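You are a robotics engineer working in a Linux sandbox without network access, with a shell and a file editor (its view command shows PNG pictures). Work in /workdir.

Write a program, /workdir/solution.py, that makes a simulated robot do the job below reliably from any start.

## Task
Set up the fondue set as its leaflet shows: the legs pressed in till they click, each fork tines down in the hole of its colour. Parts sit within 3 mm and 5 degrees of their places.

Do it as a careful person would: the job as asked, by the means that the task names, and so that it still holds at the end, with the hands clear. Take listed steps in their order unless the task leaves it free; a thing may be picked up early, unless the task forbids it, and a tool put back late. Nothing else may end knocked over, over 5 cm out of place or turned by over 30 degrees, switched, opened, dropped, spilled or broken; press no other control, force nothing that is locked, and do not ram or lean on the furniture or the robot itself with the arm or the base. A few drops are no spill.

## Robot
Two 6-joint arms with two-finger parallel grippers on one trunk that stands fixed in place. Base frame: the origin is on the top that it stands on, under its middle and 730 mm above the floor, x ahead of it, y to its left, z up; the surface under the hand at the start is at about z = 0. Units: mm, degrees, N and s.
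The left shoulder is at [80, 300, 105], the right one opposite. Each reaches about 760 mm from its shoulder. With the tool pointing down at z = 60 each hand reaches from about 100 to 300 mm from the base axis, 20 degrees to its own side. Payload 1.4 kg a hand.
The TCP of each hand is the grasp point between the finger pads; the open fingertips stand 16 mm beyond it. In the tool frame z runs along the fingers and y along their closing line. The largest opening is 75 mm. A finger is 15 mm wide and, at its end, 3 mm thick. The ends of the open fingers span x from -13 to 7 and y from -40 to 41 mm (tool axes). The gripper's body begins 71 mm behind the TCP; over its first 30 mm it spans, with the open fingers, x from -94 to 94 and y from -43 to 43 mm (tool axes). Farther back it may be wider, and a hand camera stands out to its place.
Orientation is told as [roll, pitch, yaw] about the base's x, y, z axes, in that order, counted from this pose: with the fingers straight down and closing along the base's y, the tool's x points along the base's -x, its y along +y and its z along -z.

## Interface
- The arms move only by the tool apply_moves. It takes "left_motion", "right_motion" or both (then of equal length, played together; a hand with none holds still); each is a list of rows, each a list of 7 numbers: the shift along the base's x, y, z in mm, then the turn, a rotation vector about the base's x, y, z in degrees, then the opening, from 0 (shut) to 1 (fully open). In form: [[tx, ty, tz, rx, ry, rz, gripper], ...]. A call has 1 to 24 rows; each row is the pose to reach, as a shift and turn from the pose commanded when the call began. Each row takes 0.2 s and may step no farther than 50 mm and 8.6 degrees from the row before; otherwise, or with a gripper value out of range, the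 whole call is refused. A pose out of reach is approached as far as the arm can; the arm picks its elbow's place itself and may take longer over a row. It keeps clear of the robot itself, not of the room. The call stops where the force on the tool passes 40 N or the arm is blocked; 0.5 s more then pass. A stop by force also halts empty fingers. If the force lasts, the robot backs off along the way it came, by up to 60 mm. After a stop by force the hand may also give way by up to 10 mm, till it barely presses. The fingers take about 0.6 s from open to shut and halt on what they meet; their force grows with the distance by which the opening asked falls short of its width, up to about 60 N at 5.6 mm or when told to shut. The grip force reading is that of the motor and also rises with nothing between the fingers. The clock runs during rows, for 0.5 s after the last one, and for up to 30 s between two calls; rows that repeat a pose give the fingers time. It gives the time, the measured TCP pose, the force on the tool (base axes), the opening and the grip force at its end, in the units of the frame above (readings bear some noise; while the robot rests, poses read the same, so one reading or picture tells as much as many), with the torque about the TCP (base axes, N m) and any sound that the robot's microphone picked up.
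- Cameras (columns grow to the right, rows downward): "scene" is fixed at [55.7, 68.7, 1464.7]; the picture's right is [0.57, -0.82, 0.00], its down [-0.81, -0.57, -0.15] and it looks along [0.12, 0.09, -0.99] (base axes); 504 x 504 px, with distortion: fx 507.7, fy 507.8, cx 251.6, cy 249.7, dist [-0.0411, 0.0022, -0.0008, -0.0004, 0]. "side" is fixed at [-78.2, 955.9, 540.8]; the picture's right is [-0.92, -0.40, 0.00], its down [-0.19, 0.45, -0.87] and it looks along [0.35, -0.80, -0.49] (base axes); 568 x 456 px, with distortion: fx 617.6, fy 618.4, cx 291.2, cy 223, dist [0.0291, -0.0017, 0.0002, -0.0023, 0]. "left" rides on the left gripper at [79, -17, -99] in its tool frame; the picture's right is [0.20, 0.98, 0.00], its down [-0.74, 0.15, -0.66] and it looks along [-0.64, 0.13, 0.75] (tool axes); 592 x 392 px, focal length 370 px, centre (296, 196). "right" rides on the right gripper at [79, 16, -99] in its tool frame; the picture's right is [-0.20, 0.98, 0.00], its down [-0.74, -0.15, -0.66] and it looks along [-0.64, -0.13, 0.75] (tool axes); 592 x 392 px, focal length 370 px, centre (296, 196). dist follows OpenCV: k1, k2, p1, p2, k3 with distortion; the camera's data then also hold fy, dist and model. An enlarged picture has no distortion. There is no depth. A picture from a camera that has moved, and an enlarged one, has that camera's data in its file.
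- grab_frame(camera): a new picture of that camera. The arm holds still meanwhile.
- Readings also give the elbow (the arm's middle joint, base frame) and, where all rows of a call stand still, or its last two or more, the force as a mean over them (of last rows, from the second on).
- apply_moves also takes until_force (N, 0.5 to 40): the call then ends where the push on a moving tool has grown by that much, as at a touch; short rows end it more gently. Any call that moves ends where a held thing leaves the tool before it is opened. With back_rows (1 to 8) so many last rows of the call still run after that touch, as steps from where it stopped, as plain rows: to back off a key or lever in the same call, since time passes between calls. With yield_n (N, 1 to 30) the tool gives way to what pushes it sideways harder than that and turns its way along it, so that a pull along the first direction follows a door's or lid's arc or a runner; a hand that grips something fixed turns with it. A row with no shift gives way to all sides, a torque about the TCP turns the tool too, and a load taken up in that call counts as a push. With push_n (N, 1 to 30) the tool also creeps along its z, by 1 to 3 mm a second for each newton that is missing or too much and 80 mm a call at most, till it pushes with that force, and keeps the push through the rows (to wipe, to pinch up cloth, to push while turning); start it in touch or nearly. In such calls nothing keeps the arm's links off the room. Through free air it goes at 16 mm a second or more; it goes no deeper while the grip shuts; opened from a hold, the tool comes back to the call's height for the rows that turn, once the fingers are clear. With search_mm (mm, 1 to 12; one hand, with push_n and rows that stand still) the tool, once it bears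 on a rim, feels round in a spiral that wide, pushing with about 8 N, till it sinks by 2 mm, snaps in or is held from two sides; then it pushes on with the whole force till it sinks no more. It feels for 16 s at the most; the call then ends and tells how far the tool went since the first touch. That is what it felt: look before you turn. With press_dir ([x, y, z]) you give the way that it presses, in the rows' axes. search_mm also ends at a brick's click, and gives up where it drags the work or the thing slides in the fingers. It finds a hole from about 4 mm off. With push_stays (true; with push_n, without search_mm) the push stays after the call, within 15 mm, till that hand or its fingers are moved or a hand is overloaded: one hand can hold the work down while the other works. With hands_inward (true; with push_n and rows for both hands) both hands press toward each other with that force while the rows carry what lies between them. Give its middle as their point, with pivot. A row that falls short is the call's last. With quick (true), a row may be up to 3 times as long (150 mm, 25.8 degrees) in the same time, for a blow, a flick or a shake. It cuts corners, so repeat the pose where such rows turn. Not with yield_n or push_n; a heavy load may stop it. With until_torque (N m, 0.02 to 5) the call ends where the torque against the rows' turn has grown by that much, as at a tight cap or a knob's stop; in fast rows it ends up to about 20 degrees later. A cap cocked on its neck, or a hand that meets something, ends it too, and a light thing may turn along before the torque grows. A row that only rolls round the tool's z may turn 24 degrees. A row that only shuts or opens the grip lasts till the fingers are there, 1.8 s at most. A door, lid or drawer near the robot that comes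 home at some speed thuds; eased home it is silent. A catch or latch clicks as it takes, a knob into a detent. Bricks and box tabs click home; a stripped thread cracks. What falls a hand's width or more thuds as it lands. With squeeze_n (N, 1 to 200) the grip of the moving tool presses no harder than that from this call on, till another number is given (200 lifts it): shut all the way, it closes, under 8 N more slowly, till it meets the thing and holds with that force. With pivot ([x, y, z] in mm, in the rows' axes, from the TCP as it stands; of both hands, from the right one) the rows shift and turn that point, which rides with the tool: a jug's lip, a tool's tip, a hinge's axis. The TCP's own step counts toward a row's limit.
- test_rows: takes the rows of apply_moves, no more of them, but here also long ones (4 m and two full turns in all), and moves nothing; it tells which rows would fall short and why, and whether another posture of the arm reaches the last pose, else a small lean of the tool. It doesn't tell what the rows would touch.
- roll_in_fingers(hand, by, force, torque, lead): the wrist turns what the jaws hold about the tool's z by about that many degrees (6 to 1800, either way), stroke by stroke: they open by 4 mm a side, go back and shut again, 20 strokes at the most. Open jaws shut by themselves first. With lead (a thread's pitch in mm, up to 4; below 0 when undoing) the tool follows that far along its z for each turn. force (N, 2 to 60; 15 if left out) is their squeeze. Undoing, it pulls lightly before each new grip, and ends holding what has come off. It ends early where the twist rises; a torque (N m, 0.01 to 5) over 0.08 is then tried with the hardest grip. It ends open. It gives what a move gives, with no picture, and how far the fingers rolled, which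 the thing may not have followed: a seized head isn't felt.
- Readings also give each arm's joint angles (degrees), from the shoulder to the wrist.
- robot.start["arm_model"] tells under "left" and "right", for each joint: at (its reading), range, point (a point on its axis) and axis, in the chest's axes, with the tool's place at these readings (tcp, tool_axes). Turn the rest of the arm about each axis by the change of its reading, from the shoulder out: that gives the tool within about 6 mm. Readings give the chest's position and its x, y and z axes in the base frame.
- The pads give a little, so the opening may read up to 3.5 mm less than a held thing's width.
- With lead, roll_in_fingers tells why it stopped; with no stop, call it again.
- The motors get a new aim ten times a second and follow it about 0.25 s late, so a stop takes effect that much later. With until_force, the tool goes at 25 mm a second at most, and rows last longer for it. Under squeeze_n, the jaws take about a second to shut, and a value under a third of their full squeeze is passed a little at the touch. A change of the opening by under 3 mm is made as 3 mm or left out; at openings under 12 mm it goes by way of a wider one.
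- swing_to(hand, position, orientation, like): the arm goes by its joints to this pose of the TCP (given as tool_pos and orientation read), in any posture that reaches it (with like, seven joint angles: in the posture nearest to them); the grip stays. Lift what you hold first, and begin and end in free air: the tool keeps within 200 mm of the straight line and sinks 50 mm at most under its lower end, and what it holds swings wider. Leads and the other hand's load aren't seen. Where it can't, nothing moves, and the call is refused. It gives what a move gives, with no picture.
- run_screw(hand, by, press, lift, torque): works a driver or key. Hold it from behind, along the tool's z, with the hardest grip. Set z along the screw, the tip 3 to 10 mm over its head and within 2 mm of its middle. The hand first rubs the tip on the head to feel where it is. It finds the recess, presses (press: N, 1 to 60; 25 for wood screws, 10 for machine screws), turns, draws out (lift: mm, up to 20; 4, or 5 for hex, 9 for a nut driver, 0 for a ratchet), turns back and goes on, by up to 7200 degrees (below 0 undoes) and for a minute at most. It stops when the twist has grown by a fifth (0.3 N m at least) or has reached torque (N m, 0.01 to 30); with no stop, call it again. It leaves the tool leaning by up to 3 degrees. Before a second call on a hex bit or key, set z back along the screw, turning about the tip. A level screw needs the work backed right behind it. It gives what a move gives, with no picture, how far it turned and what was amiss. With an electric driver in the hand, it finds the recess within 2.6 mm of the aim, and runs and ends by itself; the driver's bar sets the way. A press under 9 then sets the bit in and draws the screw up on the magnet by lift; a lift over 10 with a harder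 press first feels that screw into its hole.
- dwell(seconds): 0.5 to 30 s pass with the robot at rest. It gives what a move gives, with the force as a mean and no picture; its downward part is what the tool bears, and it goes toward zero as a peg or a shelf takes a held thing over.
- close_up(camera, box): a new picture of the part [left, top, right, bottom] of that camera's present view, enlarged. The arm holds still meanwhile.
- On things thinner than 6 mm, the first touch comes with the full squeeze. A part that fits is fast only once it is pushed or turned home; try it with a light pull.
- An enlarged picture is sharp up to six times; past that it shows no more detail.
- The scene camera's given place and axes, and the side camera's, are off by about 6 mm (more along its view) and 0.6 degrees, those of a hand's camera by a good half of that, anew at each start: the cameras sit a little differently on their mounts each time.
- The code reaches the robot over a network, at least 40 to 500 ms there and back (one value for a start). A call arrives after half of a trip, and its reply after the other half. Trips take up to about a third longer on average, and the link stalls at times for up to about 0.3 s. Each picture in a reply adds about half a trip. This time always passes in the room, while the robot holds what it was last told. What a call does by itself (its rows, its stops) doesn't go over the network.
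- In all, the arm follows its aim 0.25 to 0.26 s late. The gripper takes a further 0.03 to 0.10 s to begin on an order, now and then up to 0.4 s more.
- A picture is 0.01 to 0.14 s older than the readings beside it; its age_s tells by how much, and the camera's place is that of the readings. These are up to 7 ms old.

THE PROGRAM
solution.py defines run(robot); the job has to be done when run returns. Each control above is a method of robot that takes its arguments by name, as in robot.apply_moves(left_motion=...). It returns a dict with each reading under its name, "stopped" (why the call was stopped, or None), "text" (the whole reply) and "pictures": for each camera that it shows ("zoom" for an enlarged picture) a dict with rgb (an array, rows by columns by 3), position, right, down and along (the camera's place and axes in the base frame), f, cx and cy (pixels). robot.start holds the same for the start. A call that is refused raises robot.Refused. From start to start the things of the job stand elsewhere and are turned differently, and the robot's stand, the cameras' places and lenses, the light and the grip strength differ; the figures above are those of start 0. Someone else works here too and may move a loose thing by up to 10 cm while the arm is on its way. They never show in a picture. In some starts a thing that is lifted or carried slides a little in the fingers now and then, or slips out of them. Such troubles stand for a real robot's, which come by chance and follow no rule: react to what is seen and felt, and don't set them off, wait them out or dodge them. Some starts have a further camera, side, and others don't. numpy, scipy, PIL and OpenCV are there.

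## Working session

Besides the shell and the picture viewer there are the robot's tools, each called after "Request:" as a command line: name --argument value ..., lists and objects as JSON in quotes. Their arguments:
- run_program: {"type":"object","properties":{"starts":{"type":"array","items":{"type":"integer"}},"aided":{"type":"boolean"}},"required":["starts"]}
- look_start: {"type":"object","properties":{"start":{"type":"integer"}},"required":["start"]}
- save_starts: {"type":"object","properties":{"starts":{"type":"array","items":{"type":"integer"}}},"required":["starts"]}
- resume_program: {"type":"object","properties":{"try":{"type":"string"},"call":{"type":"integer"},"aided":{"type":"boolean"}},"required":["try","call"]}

Start 0 reads:
clock: 0.0
left_tool_pos: [398.7, 297.6, 130.8]
left_orientation: [-0.2, -0.2, 0.0]
left_contact_force: [0.1, 0.6, -0.3]
left_moment: [-0.01, 0.0, 0.03]
left_width: 74.9
left_grasp_force: 0.0
left_joint angles: [0.3, 24.9, 0.0, 72.8, 82.2, 89.8, 0.3]
left_elbow: [190.9, 299.0, 344.1]
right_tool_pos: [398.4, -298.2, 130.8]
right_orientation: [0.1, -0.2, -0.2]
right_contact_force: [0.6, -0.2, -0.4]
right_moment: [0.03, 0.0, 0.03]
right_width: 74.9
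right_grasp_force: 0.1
right_joint angles: [0.2, 24.8, 0.0, 72.9, 82.1, 89.9, 0.4]
right_elbow: [190.9, -299.1, 345.0]
chest position: [-0.0, -0.1, 105.0]
chest axes: [[1.0, 0.0, 0.0], [0.0, 1.0, 0.0], [0.0, 0.0, 1.0]]
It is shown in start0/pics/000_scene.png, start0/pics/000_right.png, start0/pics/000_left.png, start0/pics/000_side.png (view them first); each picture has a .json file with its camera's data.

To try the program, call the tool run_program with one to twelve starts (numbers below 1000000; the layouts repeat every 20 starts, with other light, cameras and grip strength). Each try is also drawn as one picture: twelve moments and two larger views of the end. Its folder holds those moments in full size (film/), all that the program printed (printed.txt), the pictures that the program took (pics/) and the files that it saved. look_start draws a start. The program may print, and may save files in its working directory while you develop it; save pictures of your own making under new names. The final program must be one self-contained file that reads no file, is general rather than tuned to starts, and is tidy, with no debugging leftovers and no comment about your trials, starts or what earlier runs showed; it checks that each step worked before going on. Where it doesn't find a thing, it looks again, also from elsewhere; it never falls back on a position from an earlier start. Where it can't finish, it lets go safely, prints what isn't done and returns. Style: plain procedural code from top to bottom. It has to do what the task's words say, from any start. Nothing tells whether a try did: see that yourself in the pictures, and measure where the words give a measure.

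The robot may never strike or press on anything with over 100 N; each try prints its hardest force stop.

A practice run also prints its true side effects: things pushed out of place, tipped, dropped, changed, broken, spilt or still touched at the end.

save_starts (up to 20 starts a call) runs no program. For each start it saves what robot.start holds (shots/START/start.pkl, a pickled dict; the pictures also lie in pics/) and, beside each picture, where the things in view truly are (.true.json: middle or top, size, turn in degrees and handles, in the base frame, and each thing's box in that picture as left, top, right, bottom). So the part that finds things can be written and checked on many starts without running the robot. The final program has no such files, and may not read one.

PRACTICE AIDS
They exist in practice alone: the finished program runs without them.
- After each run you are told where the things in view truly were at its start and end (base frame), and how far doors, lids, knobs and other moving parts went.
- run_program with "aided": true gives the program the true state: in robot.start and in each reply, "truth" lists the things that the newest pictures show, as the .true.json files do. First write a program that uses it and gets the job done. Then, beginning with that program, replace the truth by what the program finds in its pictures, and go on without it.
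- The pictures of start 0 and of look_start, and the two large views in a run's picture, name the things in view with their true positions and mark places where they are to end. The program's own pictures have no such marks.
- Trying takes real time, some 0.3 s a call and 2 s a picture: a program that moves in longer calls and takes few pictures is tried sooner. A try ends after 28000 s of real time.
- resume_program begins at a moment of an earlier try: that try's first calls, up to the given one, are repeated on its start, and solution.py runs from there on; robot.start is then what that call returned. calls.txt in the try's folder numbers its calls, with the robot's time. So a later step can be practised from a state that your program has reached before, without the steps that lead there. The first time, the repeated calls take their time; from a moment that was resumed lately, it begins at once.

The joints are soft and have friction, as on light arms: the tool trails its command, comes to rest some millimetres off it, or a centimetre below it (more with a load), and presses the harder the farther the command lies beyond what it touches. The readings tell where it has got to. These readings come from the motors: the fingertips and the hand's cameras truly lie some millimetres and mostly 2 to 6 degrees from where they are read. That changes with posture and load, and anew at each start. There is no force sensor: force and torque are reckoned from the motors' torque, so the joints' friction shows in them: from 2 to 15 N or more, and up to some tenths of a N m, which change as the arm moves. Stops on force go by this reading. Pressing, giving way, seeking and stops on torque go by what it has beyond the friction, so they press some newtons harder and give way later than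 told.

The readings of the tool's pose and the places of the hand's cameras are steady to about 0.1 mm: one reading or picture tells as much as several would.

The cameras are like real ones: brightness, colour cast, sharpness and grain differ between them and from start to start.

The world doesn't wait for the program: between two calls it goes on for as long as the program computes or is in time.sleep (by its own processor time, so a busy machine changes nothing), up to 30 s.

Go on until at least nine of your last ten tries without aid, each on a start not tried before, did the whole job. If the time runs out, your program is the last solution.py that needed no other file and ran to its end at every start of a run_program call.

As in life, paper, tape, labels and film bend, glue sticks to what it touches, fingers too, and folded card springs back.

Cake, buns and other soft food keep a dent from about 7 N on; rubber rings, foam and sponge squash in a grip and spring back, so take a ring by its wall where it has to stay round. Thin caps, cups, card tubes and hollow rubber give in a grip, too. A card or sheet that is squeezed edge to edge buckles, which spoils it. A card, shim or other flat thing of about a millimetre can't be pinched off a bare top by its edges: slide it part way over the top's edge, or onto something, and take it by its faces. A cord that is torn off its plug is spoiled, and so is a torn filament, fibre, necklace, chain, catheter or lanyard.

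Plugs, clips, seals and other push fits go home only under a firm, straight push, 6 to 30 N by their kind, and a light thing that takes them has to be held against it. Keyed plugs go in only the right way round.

```bash
cd /workdir; ls -laR . | head -50; cat start0/pics/*.json; nproc; free -g; python3 -c "import cv2, scipy, numpy; print(cv2.__version__, scipy.__version__, numpy.__version__)"
```

```text
.:
total 16
drwxr-xr-x  4 agent agent 4096 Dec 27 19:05 .
drwxr-xr-x 22 root  root  4096 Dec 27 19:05 ..
drwxr-xr-x  2 agent agent 4096 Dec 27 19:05 pics
drwxr-xr-x  3 agent agent 4096 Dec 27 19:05 start0

./pics:
total 8
drwxr-xr-x 2 agent agent 4096 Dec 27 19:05 .
drwxr-xr-x 4 agent agent 4096 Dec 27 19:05 ..

./start0:
total 12
drwxr-xr-x 3 agent agent 4096 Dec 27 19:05 .
drwxr-xr-x 4 agent agent 4096 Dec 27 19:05 ..
drwxr-xr-x 2 agent agent 4096 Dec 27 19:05 pics

./start0/pics:
total 1444
drwxr-xr-x 2 agent agent   4096 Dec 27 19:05 .
drwxr-xr-x 3 agent agent   4096 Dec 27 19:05 ..
-rw-r--r-- 1 agent agent    194 Jan  1  1970 000_left.json
-rw-r--r-- 1 agent agent 307250 Jan  1  1970 000_left.png
-rw-r--r-- 1 agent agent    195 Jan  1  1970 000_right.json
-rw-r--r-- 1 agent agent 338401 Jan  1  1970 000_right.png
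-rw-r--r-- 1 agent agent    271 Jan  1  1970 000_scene.json
-rw-r--r-- 1 agent agent 369845 Jan  1  1970 000_scene.png
-rw-r--r-- 1 agent agent    274 Jan  1  1970 000_side.json
-rw-r--r-- 1 agent agent 429737 Jan  1  1970 000_side.png
{"position": [319.9, 281.3, 231.1], "right": [-0.2052, 0.9787, -0.004], "down": [0.7352, 0.1568, 0.6594], "along": [0.646, 0.1324, -0.7518], "f": 369.6, "cx": 296.0, "cy": 196.0, "age_s": 0.038}{"position": [318.0, -281.5, 230.8], "right": [0.2046, 0.9788, 0.0022], "down": [0.7349, -0.1552, 0.6602], "along": [0.6466, -0.1335, -0.751], "f": 369.6, "cx": 296.0, "cy": 196.0, "age_s": 0.02}{"position": [55.7, 68.7, 1464.7], "right": [0.5738, -0.819, 0.0], "down": [-0.8099, -0.5674, -0.149], "along": [0.122, 0.0855, -0.9888], "f": 507.7, "cx": 251.6, "cy": 249.7, "fy": 507.8, "dist": [-0.0411, 0.0022, -0.0008, -0.0004, 0], "model": "radial", "age_s": 0.039}{"position": [-78.2, 955.9, 540.8], "right": [-0.9172, -0.3985, 0.0], "down": [-0.1945, 0.4476, -0.8728], "along": [0.3479, -0.8005, -0.488], "f": 617.6, "cx": 291.2, "cy": 223.0, "fy": 618.4, "dist": [0.0291, -0.0017, 0.0002, -0.0023, 0], "model": "radial", "age_s": 0.029}2
               total        used        free      shared  buff/cache   available
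Mem:               3           0           3           0           0           3
Swap:              0           0           0
4.12.0 1.16.1 2.3.5
```

View /workdir/start0/pics/000_scene.png

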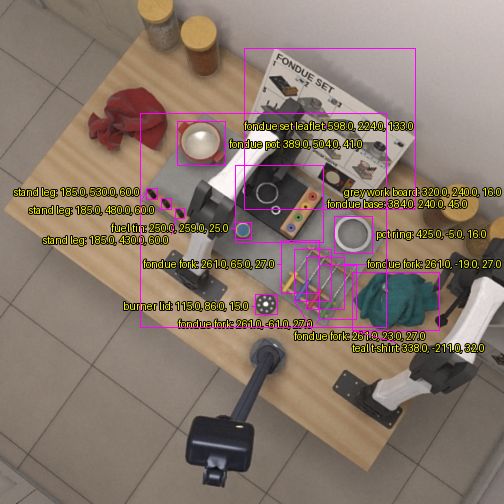

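View /workdir/start0/pics/000_side.png

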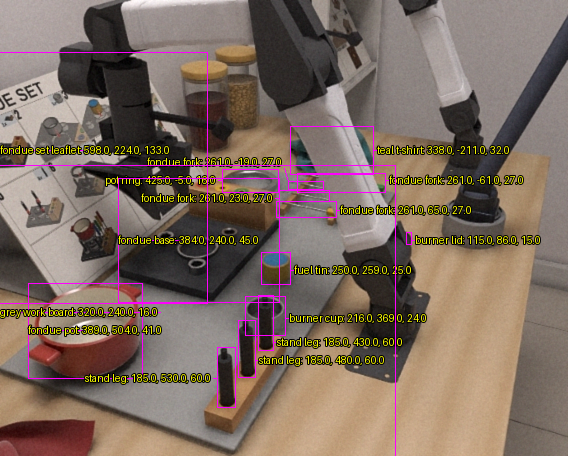

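View /workdir/start0/pics/000_left.png

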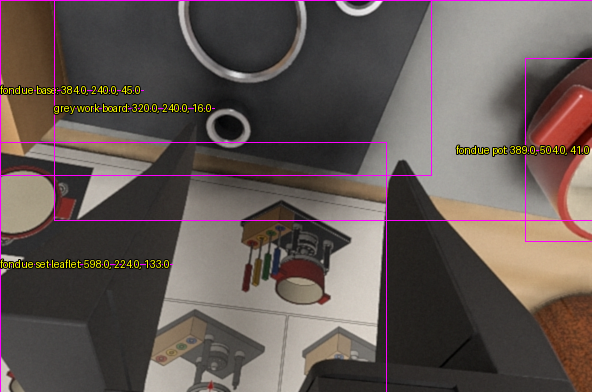

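View /workdir/start0/pics/000_right.png

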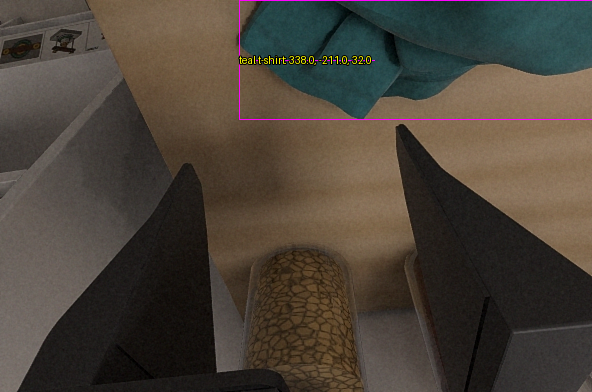

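Request:
save_starts --starts '[0,1,2,3,4,5,6,7,8,9,10,11,12,13,14,15,16,17,18,19]'

```text
shots/0: start.pkl, pics/000_scene.true.json, pics/000_right.true.json, pics/000_left.true.json, pics/000_side.true.json
shots/1: start.pkl, pics/000_scene.true.json, pics/000_right.true.json, pics/000_left.true.json, pics/000_side.true.json
shots/2: start.pkl, pics/000_scene.true.json, pics/000_right.true.json, pics/000_left.true.json, pics/000_side.true.json
shots/3: start.pkl, pics/000_scene.true.json, pics/000_right.true.json, pics/000_left.true.json, pics/000_side.true.json
shots/4: start.pkl, pics/000_scene.true.json, pics/000_right.true.json, pics/000_left.true.json, pics/000_side.true.json
shots/5: start.pkl, pics/000_scene.true.json, pics/000_right.true.json, pics/000_left.true.json, pics/000_side.true.json
shots/6: start.pkl, pics/000_scene.true.json, pics/000_right.true.json, pics/000_left.true.json, pics/000_side.true.json
shots/7: start.pkl, pics/000_scene.true.json, pics/000_right.true.json, pics/000_left.true.json, pics/000_side.true.json
shots/8: start.pkl, pics/000_scene.true.json, pics/000_right.true.json, pics/000_left.true.json, pics/000_side.true.json
shots/9: start.pkl, pics/000_scene.true.json, pics/000_right.true.json, pics/000_left.true.json, pics/000_side.true.json
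shots/10: start.pkl, pics/000_scene.true.json, pics/000_right.true.json, pics/000_left.true.json, pics/000_side.true.json
shots/11: start.pkl, pics/000_scene.true.json, pics/000_right.true.json, pics/000_left.true.json, pics/000_side.true.json
shots/12: start.pkl, pics/000_scene.true.json, pics/000_right.true.json, pics/000_left.true.json, pics/000_side.true.json
shots/13: start.pkl, pics/000_scene.true.json, pics/000_right.true.json, pics/000_left.true.json, pics/000_side.true.json
shots/14: start.pkl, pics/000_scene.true.json, pics/000_right.true.json, pics/000_left.true.json, pics/000_side.true.json
shots/15: start.pkl, pics/000_scene.true.json, pics/000_right.true.json, pics/000_left.true.json, pics/000_side.true.json
shots/16: start.pkl, pics/000_scene.true.json, pics/000_right.true.json, pics/000_left.true.json, pics/000_side.true.json
shots/17: start.pkl, pics/000_scene.true.json, pics/000_right.true.json, pics/000_left.true.json, pics/000_side.true.json
shots/18: start.pkl, pics/000_scene.true.json, pics/000_right.true.json, pics/000_left.true.json, pics/000_side.true.json
shots/19: start.pkl, pics/000_scene.true.json, pics/000_right.true.json, pics/000_left.true.json, pics/000_side.true.json
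```

```bash
cd /workdir; ls shots/0 shots/0/pics; cat shots/0/pics/000_scene.true.json; echo; python3 -c "
import pickle
d=pickle.load(open('shots/0/start.pkl','rb'))
for k,v in d.items():
    if k=='pictures':
        for c,p in v.items(): print(c,{a:(b.shape if a=='rgb' else b) for a,b in p.items()})
    else: print(k,':',v)
"
```

```text
shots/0:
pics
start.pkl

shots/0/pics:
000_left.json
000_left.png
000_left.true.json
000_right.json
000_right.png
000_right.true.json
000_scene.json
000_scene.png
000_scene.true.json
000_side.json
000_side.png
000_side.true.json
{"time_s": 0.0, "things": [{"name": "burner cup", "centre": [216.0, 369.0, 24.0], "size": [52.0, 52.0, 28.0], "yaw": -105.0, "tilt": 0, "foot_top_z": [10.0, 38.0]}, {"name": "fuel tin", "centre": [250.0, 259.0, 25.0], "size": [43.0, 43.0, 30.0], "yaw": 123.0, "tilt": 0, "foot_top_z": [10.0, 40.0], "box": [235, 222, 251, 239]}, {"name": "burner lid", "centre": [115.0, 86.0, 15.0], "size": [60.0, 60.0, 30.0], "yaw": -47.0, "tilt": 0, "foot_top_z": [0.0, 30.0], "box": [255, 294, 277, 314]}, {"name": "pot ring", "centre": [425.0, -5.0, 16.0], "size": [108.0, 108.0, 12.0], "yaw": -90.0, "tilt": 0, "foot_top_z": [10.0, 22.0], "box": [334, 216, 372, 253]}, {"name": "fondue pot", "centre": [389.0, 504.0, 41.0], "size": [158.0, 117.0, 62.0], "yaw": -96.0, "tilt": 0, "foot_top_z": [10.0, 73.0], "box": [177, 121, 225, 165]}, {"name": "fondue fork", "centre": [261.0, -19.0, 27.0], "size": [13.0, 10.0, 178.0], "yaw": -90.0, "tilt": 90, "foot_top_z": [22.0, 32.0], "box": [306, 257, 344, 309]}, {"name": "fondue fork", "centre": [261.0, 65.0, 27.0], "size": [13.0, 10.0, 178.0], "yaw": -90.0, "tilt": 90, "foot_top_z": [22.0, 32.0], "box": [281, 240, 319, 293]}, {"name": "fondue fork", "centre": [261.0, -61.0, 27.0], "size":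 [13.0, 10.0, 178.0], "yaw": -90.0, "tilt": 90, "foot_top_z": [22.0, 32.0], "box": [319, 265, 356, 319]}, {"name": "fondue fork", "centre": [261.0, 23.0, 27.0], "size": [13.0, 10.0, 178.0], "yaw": -90.0, "tilt": 90, "foot_top_z": [22.0, 32.0], "box": [294, 249, 331, 301]}, {"name": "stand leg", "centre": [185.0, 530.0, 60.0], "size": [16.0, 16.0, 95.0], "yaw": -90.0, "tilt": 0, "foot_top_z": [12.0, 107.0], "box": [146, 188, 157, 199]}, {"name": "stand leg", "centre": [185.0, 480.0, 60.0], "size": [16.0, 16.0, 95.0], "yaw": -90.0, "tilt": 0, "foot_top_z": [12.0, 107.0], "box": [161, 198, 171, 209]}, {"name": "stand leg", "centre": [185.0, 430.0, 60.0], "size": [16.0, 16.0, 95.0], "yaw": -90.0, "tilt": 0, "foot_top_z": [12.0, 107.0], "box": [175, 208, 184, 218]}, {"name": "fondue base", "centre": [384.0, 240.0, 45.0], "size": [230.0, 160.0, 70.0], "yaw": -90.0, "tilt": 0, "foot_top_z": [10.0, 80.0], "box": [235, 165, 323, 242]}, {"name": "teal t-shirt", "centre": [338.0, -211.0, 32.0], "corners": [[237.0, -160.0, 4.0], [385.0, -328.0, 8.0], [437.0, -255.0, 2.0], [267.0, -111.0, 4.0]], "top_z": 111.0, "own_corners": [[259.0, -215.0, 1.0], [331.0, -207.0, 1.0], [387.0, -309.0, 1.0], [283.0, -134.0, 1.0]], "lies_open": 0.2, "neck": [422.0, -233.0, 5.0], "box": [352, 272, 439, 330]}, {"name": "grey work board", "centre": [320.0, 240.0, 16.0], "size": [660.0, 326.0, 32.0], "yaw": -90.0, "tilt": 0, "foot_top_z": [0.0, 32.0], "box": [140, 113, 386, 327]}, {"name": "fondue set leaflet", "centre": [598.0, 224.0, 133.0], "size": [420.0, 193.0, 265.0], "yaw": -90.0, "tilt": 0, "foot_top_z": [0.0, 265.0], "box": [244, 48, 415, 209]}]}
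stopped : None
text : clock: 0.0
left_tool_pos: [398.7, 297.6, 130.8]
left_orientation: [-0.2, -0.2, 0.0]
left_contact_force: [0.1, 0.6, -0.3]
left_moment: [-0.01, 0.0, 0.03]
left_width: 74.9
left_grasp_force: 0.0
left_joint angles: [0.3, 24.9, 0.0, 72.8, 82.2, 89.8, 0.3]
left_elbow: [190.9, 299.0, 344.1]
right_tool_pos: [398.4, -298.2, 130.8]
right_orientation: [0.1, -0.2, -0.2]
right_contact_force: [0.6, -0.2, -0.4]
right_moment: [0.03, 0.0, 0.03]
right_width: 74.9
right_grasp_force: 0.1
right_joint angles: [0.2, 24.8, 0.0, 72.9, 82.1, 89.9, 0.4]
right_elbow: [190.9, -299.1, 345.0]
chest position: [-0.0, -0.1, 105.0]
chest axes: [[1.0, 0.0, 0.0], [0.0, 1.0, 0.0], [0.0, 0.0, 1.0]]
clock : 0.0
left_tool_pos : [398.7, 297.6, 130.8]
left_orientation : [-0.2, -0.2, 0.0]
left_contact_force : [0.1, 0.6, -0.3]
left_moment : [-0.01, 0.0, 0.03]
left_width : 74.9
left_grasp_force : 0.0
left_joint angles : [0.3, 24.9, 0.0, 72.8, 82.2, 89.8, 0.3]
left_elbow : [190.9, 299.0, 344.1]
right_tool_pos : [398.4, -298.2, 130.8]
right_orientation : [0.1, -0.2, -0.2]
right_contact_force : [0.6, -0.2, -0.4]
right_moment : [0.03, 0.0, 0.03]
right_width : 74.9
right_grasp_force : 0.1
right_joint angles : [0.2, 24.8, 0.0, 72.9, 82.1, 89.9, 0.4]
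right_elbow : [190.9, -299.1, 345.0]
chest position : [-0.0, -0.1, 105.0]
chest axes : [[1.0, 0.0, 0.0], [0.0, 1.0, 0.0], [0.0, 0.0, 1.0]]
scene {'position': array([  55.7,   68.7, 1464.7]), 'right': array([ 0.5738, -0.819 ,  0.    ]), 'down': array([-0.8099, -0.5674, -0.149 ]), 'along': array([ 0.122 ,  0.0855, -0.9888]), 'f': 507.7, 'cx': 251.6, 'cy': 249.7, 'fy': 507.8, 'dist': array([-0.0411,  0.0022, -0.0008, -0.0004,  0.    ]), 'model': 'radial', 'age_s': 0.039, 'rgb': (504, 504, 3)}
right {'position': array([ 318. , -281.5,  230.8]), 'right': array([0.2046, 0.9788, 0.0022]), 'down': array([ 0.7349, -0.1552,  0.6602]), 'along': array([ 0.6466, -0.1335, -0.751 ]), 'f': 369.6, 'cx': 296.0, 'cy': 196.0, 'age_s': 0.02, 'rgb': (392, 592, 3)}
left {'position': array([319.9, 281.3, 231.1]), 'right': array([-0.2052,  0.9787, -0.004 ]), 'down': array([0.7352, 0.1568, 0.6594]), 'along': array([ 0.646 ,  0.1324, -0.7518]), 'f': 369.6, 'cx': 296.0, 'cy': 196.0, 'age_s': 0.038, 'rgb': (392, 592, 3)}
side {'position': array([-78.2, 955.9, 540.8]), 'right': array([-0.9172, -0.3985,  0.    ]), 'down': array([-0.1945,  0.4476, -0.8728]), 'along': array([ 0.3479, -0.8005, -0.488 ]), 'f': 617.6, 'cx': 291.2, 'cy': 223.0, 'fy': 618.4, 'dist': array([ 0.0291, -0.0017,  0.0002, -0.0023,  0.    ]), 'model': 'radial', 'age_s': 0.029, 'rgb': (456, 568, 3)}
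arm_model : {'left': {'at': [0.27, 24.92, 0.0, 72.75, 82.15, 89.84, 0.32], 'range': [[-148.0, 173.0], [-88.0, 118.0], [0.0, 0.0], [2.0, 175.0], [-88.0, 88.0], [2.0, 178.0], [-118.0, 118.0]], 'point': [[60.0, 300.0, -40.9], [80.0, 299.9, 0.0], [80.0, 299.9, 0.0], [191.2, 299.3, 239.5], [442.1, 298.1, 266.2], [481.8, 298.0, 192.3], [442.4, 298.1, 156.9]], 'axis': [[0.0, 0.0, -1.0], [0.0048, 1.0, 0.0], [0.0, 0.0, 0.0], [0.0048, 1.0, 0.0], [0.0048, 1.0, 0.0], [1.0, -0.0048, 0.003], [-0.003, 0.0028, 1.0]], 'slides': [False, False, False, False, False, False, False], 'tcp': [398.8, 297.7, 25.8], 'tool_axes': [[-1.0, -0.0008, -0.003], [-0.0008, 1.0, -0.0028], [0.003, -0.0028, -1.0]]}, 'right': {'at': [0.21, 24.83, 0.0, 72.89, 82.07, 89.91, 0.4], 'range': [[-148.0, 173.0], [-88.0, 118.0], [0.0, 0.0], [2.0, 175.0], [-88.0, 88.0], [2.0, 178.0], [-118.0, 118.0]], 'point': [[60.0, -300.0, -40.9], [80.0, -299.9, 0.0], [80.0, -299.9, 0.0], [190.9, -299.5, 239.6], [441.7, -298.6, 266.2], [481.5, -298.4, 192.3], [442.1, -298.5, 156.9]], 'axis': [[0.0, 0.0, 1.0], [-0.0037, 1.0, 0.0], [0.0, 0.0, 0.0], [-0.0037, 1.0, 0.0], [-0.0037, 1.0, 0.0], [-1.0, -0.0037, -0.0038], [0.0038, 0.0016, -1.0]], 'slides': [False, False, False, False, False, False, False], 'tcp': [398.6, -298.2, 25.7], 'tool_axes': [[-1.0, 0.0032, -0.0037], [0.0032, 1.0, 0.0016], [0.0038, 0.0016, -1.0]]}}
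```

```bash
cd /workdir; mkdir -p v; cat > mont.py <<'E'
import sys, cv2, numpy as np
def mont(files, out, cols, scale=1.0, label=True):
    ims=[cv2.imread(f) if isinstance(f,str) else f for f in files]
    ims=[cv2.resize(i,None,fx=scale,fy=scale,interpolation=cv2.INTER_AREA if scale<1 else cv2.INTER_CUBIC) for i in ims]
    h=max(i.shape[0] for i in ims); w=max(i.shape[1] for i in ims)
    rows=(len(ims)+cols-1)//cols
    M=np.zeros((rows*h,cols*w,3),np.uint8)
    for k,i in enumerate(ims):
        r,c=divmod(k,cols)
        M[r*h:r*h+i.shape[0],c*w:c*w+i.shape[1]]=i
        if label:
            t=files[k] if isinstance(files[k],str) else str(k)
            cv2.putText(M,t[-24:],(c*w+3,r*h+12),0,0.4,(0,255,255),1)
    cv2.imwrite(out,M)
if __name__=='__main__':
    mont(sys.argv[4:],sys.argv[1],int(sys.argv[2]),float(sys.argv[3]))
E
python3 mont.py v/a.png 3 1 shots/{0,1,2,3,4,5}/pics/000_scene.png
python3 - <<'E'
import json,glob
for s in range(20):
    th={}
    for c in ['scene','side','left','right']:
        for t in json.load(open(f'shots/{s}/pics/000_{c}.true.json'))['things']:
            th[(t['name'],tuple(t['centre']))]=t
    print('---',s)
    for k,t in sorted(th.items()):
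        if s<4 or t['name'] in('fondue base','grey work board','fondue set leaflet'):print('  ',t['name'],t['centre'],t.get('size'),t.get('yaw'),t.get('tilt'),t.get('foot_top_z'))
E
```

```text
--- 0
   burner cup [216.0, 369.0, 24.0] [52.0, 52.0, 28.0] -105.0 0 [10.0, 38.0]
   burner lid [115.0, 86.0, 15.0] [60.0, 60.0, 30.0] -47.0 0 [0.0, 30.0]
   fondue base [384.0, 240.0, 45.0] [230.0, 160.0, 70.0] -90.0 0 [10.0, 80.0]
   fondue fork [261.0, -61.0, 27.0] [13.0, 10.0, 178.0] -90.0 90 [22.0, 32.0]
   fondue fork [261.0, -19.0, 27.0] [13.0, 10.0, 178.0] -90.0 90 [22.0, 32.0]
   fondue fork [261.0, 23.0, 27.0] [13.0, 10.0, 178.0] -90.0 90 [22.0, 32.0]
   fondue fork [261.0, 65.0, 27.0] [13.0, 10.0, 178.0] -90.0 90 [22.0, 32.0]
   fondue pot [389.0, 504.0, 41.0] [158.0, 117.0, 62.0] -96.0 0 [10.0, 73.0]
   fondue set leaflet [598.0, 224.0, 133.0] [420.0, 193.0, 265.0] -90.0 0 [0.0, 265.0]
   fuel tin [250.0, 259.0, 25.0] [43.0, 43.0, 30.0] 123.0 0 [10.0, 40.0]
   grey work board [320.0, 240.0, 16.0] [660.0, 326.0, 32.0] -90.0 0 [0.0, 32.0]
   pot ring [425.0, -5.0, 16.0] [108.0, 108.0, 12.0] -90.0 0 [10.0, 22.0]
   stand leg [185.0, 430.0, 60.0] [16.0, 16.0, 95.0] -90.0 0 [12.0, 107.0]
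   stand leg [185.0, 480.0, 60.0] [16.0, 16.0, 95.0] -90.0 0 [12.0, 107.0]
   stand leg [185.0, 530.0, 60.0] [16.0, 16.0, 95.0] -90.0 0 [12.0, 107.0]
   teal t-shirt [338.0, -211.0, 32.0] None None None None
--- 1
   burner cup [293.0, -94.0, 24.0] [52.0, 52.0, 28.0] 178.0 0 [10.0, 38.0]
   burner lid [157.0, -349.0, 15.0] [60.0, 60.0, 30.0] -95.0 0 [0.0, 30.0]
   fondue base [434.0, -160.0, 45.0] [230.0, 160.0, 70.0] -90.0 0 [10.0, 80.0]
   fondue fork [311.0, -461.0, 27.0] [13.0, 10.0, 178.0] -90.0 90 [22.0, 32.0]
   fondue fork [311.0, -419.0, 27.0] [13.0, 10.0, 178.0] -90.0 90 [22.0, 32.0]
   fondue fork [311.0, -377.0, 27.0] [13.0, 10.0, 178.0] -90.0 90 [22.0, 32.0]
   fondue fork [311.0, -335.0, 27.0] [13.0, 10.0, 178.0] -90.0 90 [22.0, 32.0]
   fondue pot [400.0, 86.0, 41.0] [158.0, 117.0, 62.0] 17.0 0 [10.0, 73.0]
   fondue set leaflet [649.0, -201.0, 133.0] [420.0, 193.0, 265.0] -90.0 0 [0.0, 265.0]
   fuel tin [148.0, -270.0, 15.0] [43.0, 43.0, 30.0] -175.0 0 [0.0, 30.0]
   grey work board [370.0, -160.0, 16.0] [660.0, 326.0, 32.0] -90.0 0 [0.0, 32.0]
   pot ring [475.0, -405.0, 16.0] [108.0, 108.0, 12.0] -90.0 0 [10.0, 22.0]
   red napkin [365.0, 348.0, 17.0] None None None None
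   stand leg [235.0, 30.0, 60.0] [16.0, 16.0, 95.0] -90.0 0 [12.0, 107.0]
   stand leg [235.0, 80.0, 60.0] [16.0, 16.0, 95.0] -90.0 0 [12.0, 107.0]
   stand leg [235.0, 130.0, 60.0] [16.0, 16.0, 95.0] -90.0 0 [12.0, 107.0]
--- 2
   burner cup [249.0, 325.0, 24.0] [52.0, 52.0, 28.0] 17.0 0 [10.0, 38.0]
   burner lid [240.0, 149.0, 25.0] [60.0, 60.0, 30.0] -105.0 0 [10.0, 40.0]
   fondue base [384.0, 240.0, 45.0] [230.0, 160.0, 70.0] -90.0 0 [10.0, 80.0]
   fondue fork [261.0, -61.0, 27.0] [13.0, 10.0, 178.0] -90.0 90 [22.0, 32.0]
   fondue fork [261.0, -19.0, 27.0] [13.0, 10.0, 178.0] -90.0 90 [22.0, 32.0]
   fondue fork [261.0, 23.0, 27.0] [13.0, 10.0, 178.0] -90.0 90 [22.0, 32.0]
   fondue fork [261.0, 65.0, 27.0] [13.0, 10.0, 178.0] -90.0 90 [22.0, 32.0]
   fondue pot [327.0, 472.0, 41.0] [158.0, 117.0, 62.0] 20.0 0 [10.0, 73.0]
   fondue set leaflet [595.0, 240.0, 133.0] [420.0, 193.0, 265.0] -90.0 0 [0.0, 265.0]
   fuel tin [115.0, 147.0, 15.0] [43.0, 43.0, 30.0] -111.0 0 [0.0, 30.0]
   grey work board [320.0, 240.0, 16.0] [660.0, 326.0, 32.0] -90.0 0 [0.0, 32.0]
   pot ring [425.0, -5.0, 16.0] [108.0, 108.0, 12.0] -90.0 0 [10.0, 22.0]
   stand leg [185.0, 430.0, 60.0] [16.0, 16.0, 95.0] -90.0 0 [12.0, 107.0]
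   stand leg [185.0, 480.0, 60.0] [16.0, 16.0, 95.0] -90.0 0 [12.0, 107.0]
   stand leg [185.0, 530.0, 60.0] [16.0, 16.0, 95.0] -90.0 0 [12.0, 107.0]
   teal t-shirt [338.0, -211.0, 32.0] None None None None
--- 3
   burner cup [257.0, 403.0, 24.0] [52.0, 52.0, 28.0] -167.0 0 [10.0, 38.0]
   burner lid [168.0, 215.0, 25.0] [60.0, 60.0, 30.0] 83.0 0 [10.0, 40.0]
   fondue base [384.0, 290.0, 45.0] [230.0, 160.0, 70.0] -90.0 0 [10.0, 80.0]
   fondue fork [261.0, -11.0, 27.0] [13.0, 10.0, 178.0] -90.0 90 [22.0, 32.0]
   fondue fork [261.0, 31.0, 27.0] [13.0, 10.0, 178.0] -90.0 90 [22.0, 32.0]
   fondue fork [261.0, 73.0, 27.0] [13.0, 10.0, 178.0] -90.0 90 [22.0, 32.0]
   fondue fork [261.0, 115.0, 27.0] [13.0, 10.0, 178.0] -90.0 90 [22.0, 32.0]
   fondue pot [384.0, 548.0, 41.0] [158.0, 117.0, 62.0] -127.0 0 [10.0, 73.0]
   fondue set leaflet [595.0, 290.0, 133.0] [420.0, 193.0, 265.0] -90.0 0 [0.0, 265.0]
   fuel tin [215.0, 329.0, 25.0] [43.0, 43.0, 30.0] -170.0 0 [10.0, 40.0]
   grey work board [320.0, 290.0, 16.0] [660.0, 326.0, 32.0] -90.0 0 [0.0, 32.0]
   pot ring [425.0, 45.0, 16.0] [108.0, 108.0, 12.0] -90.0 0 [10.0, 22.0]
   stand leg [185.0, 480.0, 60.0] [16.0, 16.0, 95.0] -90.0 0 [12.0, 107.0]
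   stand leg [185.0, 530.0, 60.0] [16.0, 16.0, 95.0] -90.0 0 [12.0, 107.0]
   stand leg [185.0, 580.0, 60.0] [16.0, 16.0, 95.0] -90.0 0 [12.0, 107.0]
   teal t-shirt [338.0, -161.0, 32.0] None None None None
--- 4
   fondue base [384.0, 290.0, 45.0] [230.0, 160.0, 70.0] -90.0 0 [10.0, 80.0]
   fondue set leaflet [595.0, 290.0, 133.0] [420.0, 193.0, 265.0] -90.0 0 [0.0, 265.0]
   grey work board [320.0, 290.0, 16.0] [660.0, 326.0, 32.0] -90.0 0 [0.0, 32.0]
--- 5
   fondue base [384.0, 290.0, 45.0] [230.0, 160.0, 70.0] -90.0 0 [10.0, 80.0]
   fondue set leaflet [598.0, 290.0, 133.0] [420.0, 193.0, 265.0] -90.0 0 [0.0, 265.0]
   grey work board [320.0, 290.0, 16.0] [660.0, 326.0, 32.0] -90.0 0 [0.0, 32.0]
--- 6
   fondue base [434.0, 240.0, 45.0] [230.0, 160.0, 70.0] -90.0 0 [10.0, 80.0]
   fondue set leaflet [645.0, 240.0, 133.0] [420.0, 193.0, 265.0] -90.0 0 [0.0, 265.0]
   grey work board [370.0, 240.0, 16.0] [660.0, 326.0, 32.0] -90.0 0 [0.0, 32.0]
--- 7
--- 8
   fondue base [434.0, 240.0, 45.0] [230.0, 160.0, 70.0] -90.0 0 [10.0, 80.0]
   fondue set leaflet [645.0, 240.0, 133.0] [420.0, 193.0, 265.0] -90.0 0 [0.0, 265.0]
   grey work board [370.0, 240.0, 16.0] [660.0, 326.0, 32.0] -90.0 0 [0.0, 32.0]
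--- 9
   fondue base [384.0, 290.0, 45.0] [230.0, 160.0, 70.0] -90.0 0 [10.0, 80.0]
   fondue set leaflet [595.0, 290.0, 133.0] [420.0, 193.0, 265.0] -90.0 0 [0.0, 265.0]
   grey work board [320.0, 290.0, 16.0] [660.0, 326.0, 32.0] -90.0 0 [0.0, 32.0]
--- 10
   fondue base [384.0, 290.0, 45.0] [230.0, 160.0, 70.0] -90.0 0 [10.0, 80.0]
   fondue set leaflet [598.0, 275.0, 133.0] [420.0, 193.0, 265.0] -90.0 0 [0.0, 265.0]
   grey work board [320.0, 290.0, 16.0] [660.0, 326.0, 32.0] -90.0 0 [0.0, 32.0]
--- 11
   fondue base [434.0, -160.0, 45.0] [230.0, 160.0, 70.0] -90.0 0 [10.0, 80.0]
   grey work board [370.0, -160.0, 16.0] [660.0, 326.0, 32.0] -90.0 0 [0.0, 32.0]
--- 12
   fondue base [384.0, 290.0, 45.0] [230.0, 160.0, 70.0] -90.0 0 [10.0, 80.0]
   fondue set leaflet [595.0, 290.0, 133.0] [420.0, 193.0, 265.0] -90.0 0 [0.0, 265.0]
   grey work board [320.0, 290.0, 16.0] [660.0, 326.0, 32.0] -90.0 0 [0.0, 32.0]
--- 13
   fondue base [434.0, 240.0, 45.0] [230.0, 160.0, 70.0] -90.0 0 [10.0, 80.0]
   fondue set leaflet [645.0, 240.0, 133.0] [420.0, 193.0, 265.0] -90.0 0 [0.0, 265.0]
   grey work board [370.0, 240.0, 16.0] [660.0, 326.0, 32.0] -90.0 0 [0.0, 32.0]
--- 14
--- 15
   fondue base [384.0, 290.0, 45.0] [230.0, 160.0, 70.0] -90.0 0 [10.0, 80.0]
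   fondue set leaflet [595.0, 290.0, 133.0] [420.0, 193.0, 265.0] -90.0 0 [0.0, 265.0]
   grey work board [320.0, 290.0, 16.0] [660.0, 326.0, 32.0] -90.0 0 [0.0, 32.0]
--- 16
   fondue base [434.0, 290.0, 45.0] [230.0, 160.0, 70.0] -90.0 0 [10.0, 80.0]
   fondue set leaflet [645.0, 290.0, 133.0] [420.0, 193.0, 265.0] -90.0 0 [0.0, 265.0]
   grey work board [370.0, 290.0, 16.0] [660.0, 326.0, 32.0] -90.0 0 [0.0, 32.0]
--- 17
   fondue base [434.0, 240.0, 45.0] [230.0, 160.0, 70.0] -90.0 0 [10.0, 80.0]
   fondue set leaflet [645.0, 240.0, 133.0] [420.0, 193.0, 265.0] -90.0 0 [0.0, 265.0]
   grey work board [370.0, 240.0, 16.0] [660.0, 326.0, 32.0] -90.0 0 [0.0, 32.0]
--- 18
   fondue base [434.0, 240.0, 45.0] [230.0, 160.0, 70.0] -90.0 0 [10.0, 80.0]
   fondue set leaflet [645.0, 240.0, 133.0] [420.0, 193.0, 265.0] -90.0 0 [0.0, 265.0]
   grey work board [370.0, 240.0, 16.0] [660.0, 326.0, 32.0] -90.0 0 [0.0, 32.0]
--- 19
   fondue base [434.0, 190.0, 45.0] [230.0, 160.0, 70.0] -90.0 0 [10.0, 80.0]
   fondue set leaflet [645.0, 190.0, 133.0] [420.0, 193.0, 265.0] -90.0 0 [0.0, 265.0]
   grey work board [370.0, 190.0, 16.0] [660.0, 326.0, 32.0] -90.0 0 [0.0, 32.0]
```

View /workdir/v/a.png

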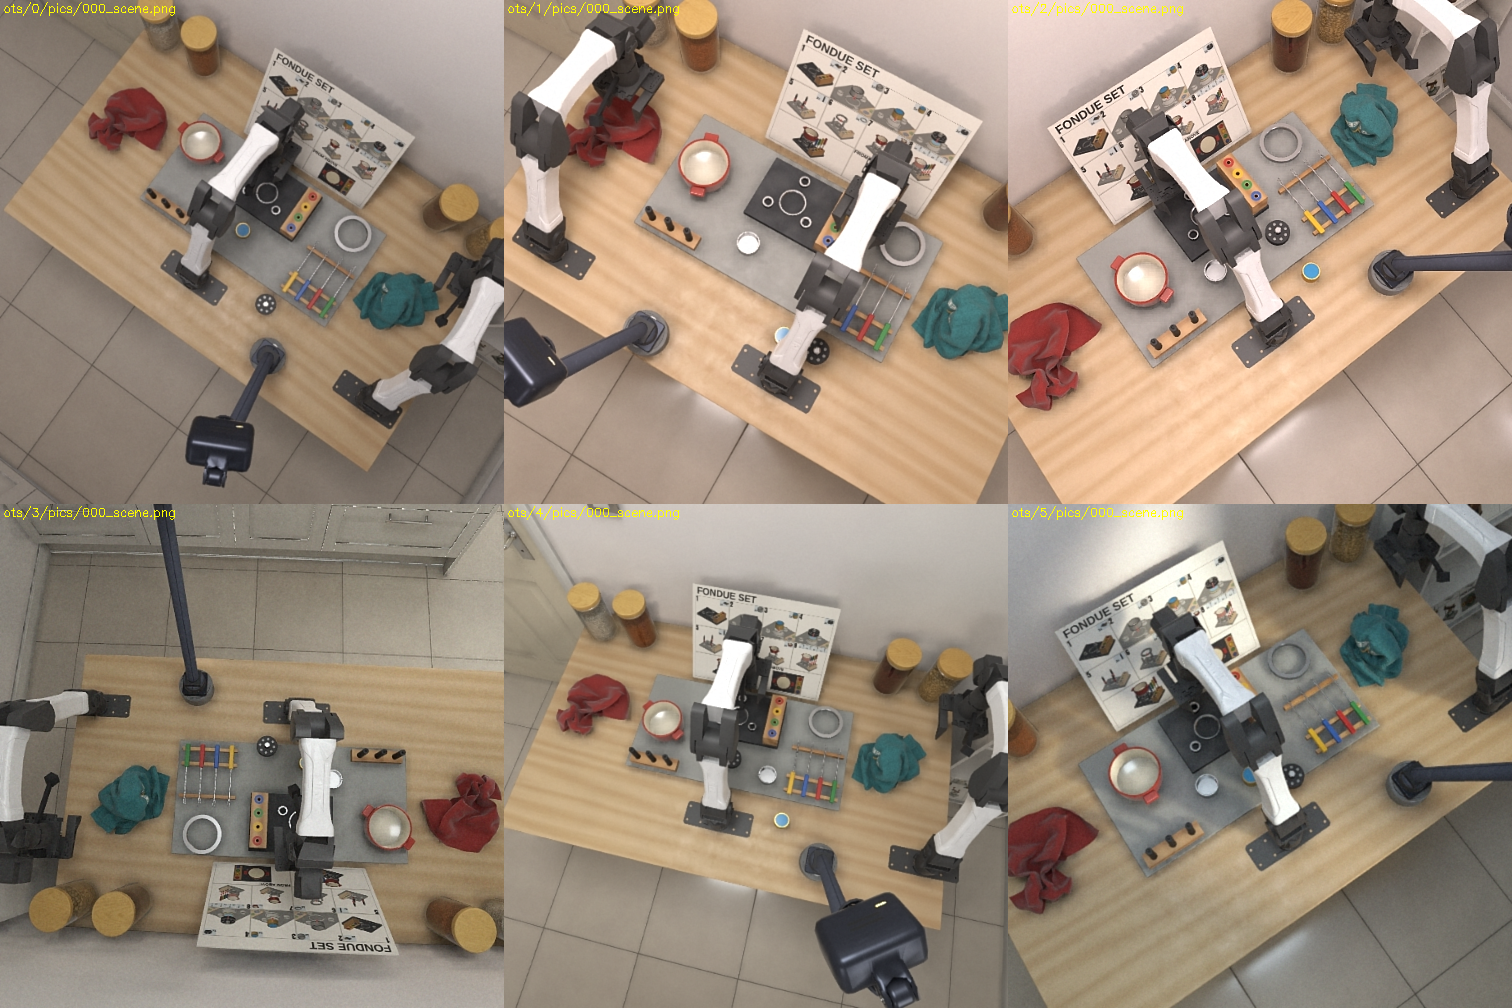

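```bash
cd /workdir; python3 mont.py v/a.png 4 0.9 shots/{6,7,8,9,10,11,12,13}/pics/000_scene.png;  python3 mont.py v/b.png 3 0.9 shots/{14,15,16,17,18,19}/pics/000_scene.png
python3 - <<'E'
import json,glob
for s in range(20):
    th={}
    for c in ['scene','side','left','right']:
        for t in json.load(open(f'shots/{s}/pics/000_{c}.true.json'))['things']:
            th[(t['name'],tuple(t['centre']))]=t
    sc=json.load(open(f'shots/{s}/pics/000_scene.json'))
    o=[]
    for k,t in sorted(th.items()):
        if t['name'] in('burner cup','burner lid','fuel tin','fondue pot','grey work board','pot ring'):o.append('%s %s %s'%(t['name'].split()[-1],[int(x) for x in t['centre']],int(t.get('yaw'))))
    print(s,' | '.join(o), len(th), 'cam',sc['position'],sc['f'])
E
```

```text
0 cup [216, 369, 24] -105 | lid [115, 86, 15] -47 | pot [389, 504, 41] -96 | tin [250, 259, 25] 123 | board [320, 240, 16] -90 | ring [425, -5, 16] -90 16 cam [55.7, 68.7, 1464.7] 507.7
1 cup [293, -94, 24] 178 | lid [157, -349, 15] -95 | pot [400, 86, 41] 17 | tin [148, -270, 15] -175 | board [370, -160, 16] -90 | ring [475, -405, 16] -90 16 cam [-40.5, -285.5, 1428.7] 625.9
2 cup [249, 325, 24] 17 | lid [240, 149, 25] -105 | pot [327, 472, 41] 20 | tin [115, 147, 15] -111 | board [320, 240, 16] -90 | ring [425, -5, 16] -90 16 cam [-114.2, 484.1, 1395.6] 606.0
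3 cup [257, 403, 24] -167 | lid [168, 215, 25] 83 | pot [384, 548, 41] -127 | tin [215, 329, 25] -170 | board [320, 290, 16] -90 | ring [425, 45, 16] -90 16 cam [406.7, 188.1, 1134.8] 393.9
4 cup [213, 187, 24] 11 | lid [244, 304, 25] 79 | pot [306, 531, 41] 58 | tin [92, 120, 15] -127 | board [320, 290, 16] -90 | ring [425, 45, 16] -90 16 cam [-93.7, 144.7, 1098.8] 374.7
5 cup [257, 393, 24] -171 | lid [169, 215, 25] -122 | pot [365, 515, 41] 0 | tin [220, 295, 25] -90 | board [320, 290, 16] -90 | ring [425, 45, 16] -90 16 cam [-153.1, 513.9, 1412.2] 619.6
6 cup [285, 364, 24] 33 | lid [278, 265, 25] 146 | pot [415, 465, 41] 0 | tin [177, 161, 15] 54 | board [370, 240, 16] -90 | ring [475, -5, 16] -90 16 cam [-41.4, 549.3, 1385.3] 605.3
7 cup [152, 44, 14] -6 | lid [287, 164, 25] 60 | pot [416, 447, 41] -157 | tin [278, 268, 25] -120 | ring [475, -55, 16] -90 16 cam [92.9, -30.3, 1076.9] 430.3
8 cup [170, 76, 14] -19 | lid [280, 160, 25] -155 | pot [395, 501, 41] 151 | tin [164, 156, 15] -108 | board [370, 240, 16] -90 | ring [475, -5, 16] -90 16 cam [-4.2, 185.3, 1090.0] 423.1
9 cup [211, 375, 24] -49 | lid [194, 174, 25] -22 | pot [365, 515, 41] 0 | tin [220, 295, 25] -90 | board [320, 290, 16] -90 | ring [425, 45, 16] -90 16 cam [-165.5, 137.0, 1461.6] 525.7
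10 cup [125, 181, 14] 30 | lid [216, 187, 25] -23 | pot [395, 545, 41] 167 | tin [233, 321, 25] -175 | board [320, 290, 16] -90 | ring [425, 45, 16] -90 16 cam [-86.3, 387.9, 1082.9] 463.4
11 cup [296, -36, 24] -169 | lid [300, -129, 25] 101 | pot [346, 127, 41] -9 | tin [157, -262, 15] -141 | board [370, -160, 16] -90 | ring [514, -444, 16] 85 16 cam [50.5, -367.3, 1472.8] 587.1
12 cup [236, 355, 24] -147 | lid [244, 262, 25] 0 | pot [354, 544, 41] -167 | tin [101, 129, 15] 45 | board [320, 290, 16] -90 | ring [425, 45, 16] -90 16 cam [-162.1, 235.7, 1446.9] 566.6
13 cup [283, 273, 24] 85 | lid [258, 163, 25] 61 | pot [395, 503, 41] 75 | tin [159, 128, 15] -11 | board [370, 240, 16] -90 | ring [475, -5, 16] -90 16 cam [-240.5, 71.2, 1367.2] 524.9
14 cup [270, 285, 24] -90 | lid [192, 117, 22] -98 | pot [378, 439, 41] -165 | tin [298, 201, 25] -153 | ring [475, -55, 16] -90 16 cam [-5.1, -99.5, 1030.2] 397.1
15 cup [228, 415, 24] 135 | lid [147, 200, 23] 59 | pot [393, 534, 41] 14 | tin [220, 295, 25] -90 | board [320, 290, 16] -90 | ring [425, 45, 16] -90 16 cam [6.1, 452.1, 1087.7] 418.1
16 cup [297, 382, 24] -11 | lid [153, 167, 15] 99 | pot [354, 526, 41] 111 | tin [275, 251, 25] 88 | board [370, 290, 16] -90 | ring [475, 45, 16] -90 16 cam [-131.1, 348.1, 1428.0] 613.1
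17 cup [271, 248, 24] 93 | lid [153, 61, 15] 152 | pot [410, 503, 41] -2 | tin [190, 148, 20] -95 | board [370, 240, 16] -90 | ring [475, -5, 16] -90 16 cam [-188.7, 191.6, 1401.7] 586.4
18 cup [259, 159, 24] 61 | lid [175, 84, 20] -4 | pot [345, 485, 41] 109 | tin [273, 265, 25] -96 | board [370, 240, 16] -90 | ring [475, -5, 16] -90 16 cam [-69.7, 155.1, 1436.2] 567.1
19 cup [270, 285, 24] -90 | lid [179, 97, 20] 16 | pot [381, 431, 41] 77 | tin [266, 178, 25] 85 | board [370, 190, 16] -90 | ring [495, -98, 16] -87 16 cam [-54.7, 466.5, 1371.6] 593.7
```

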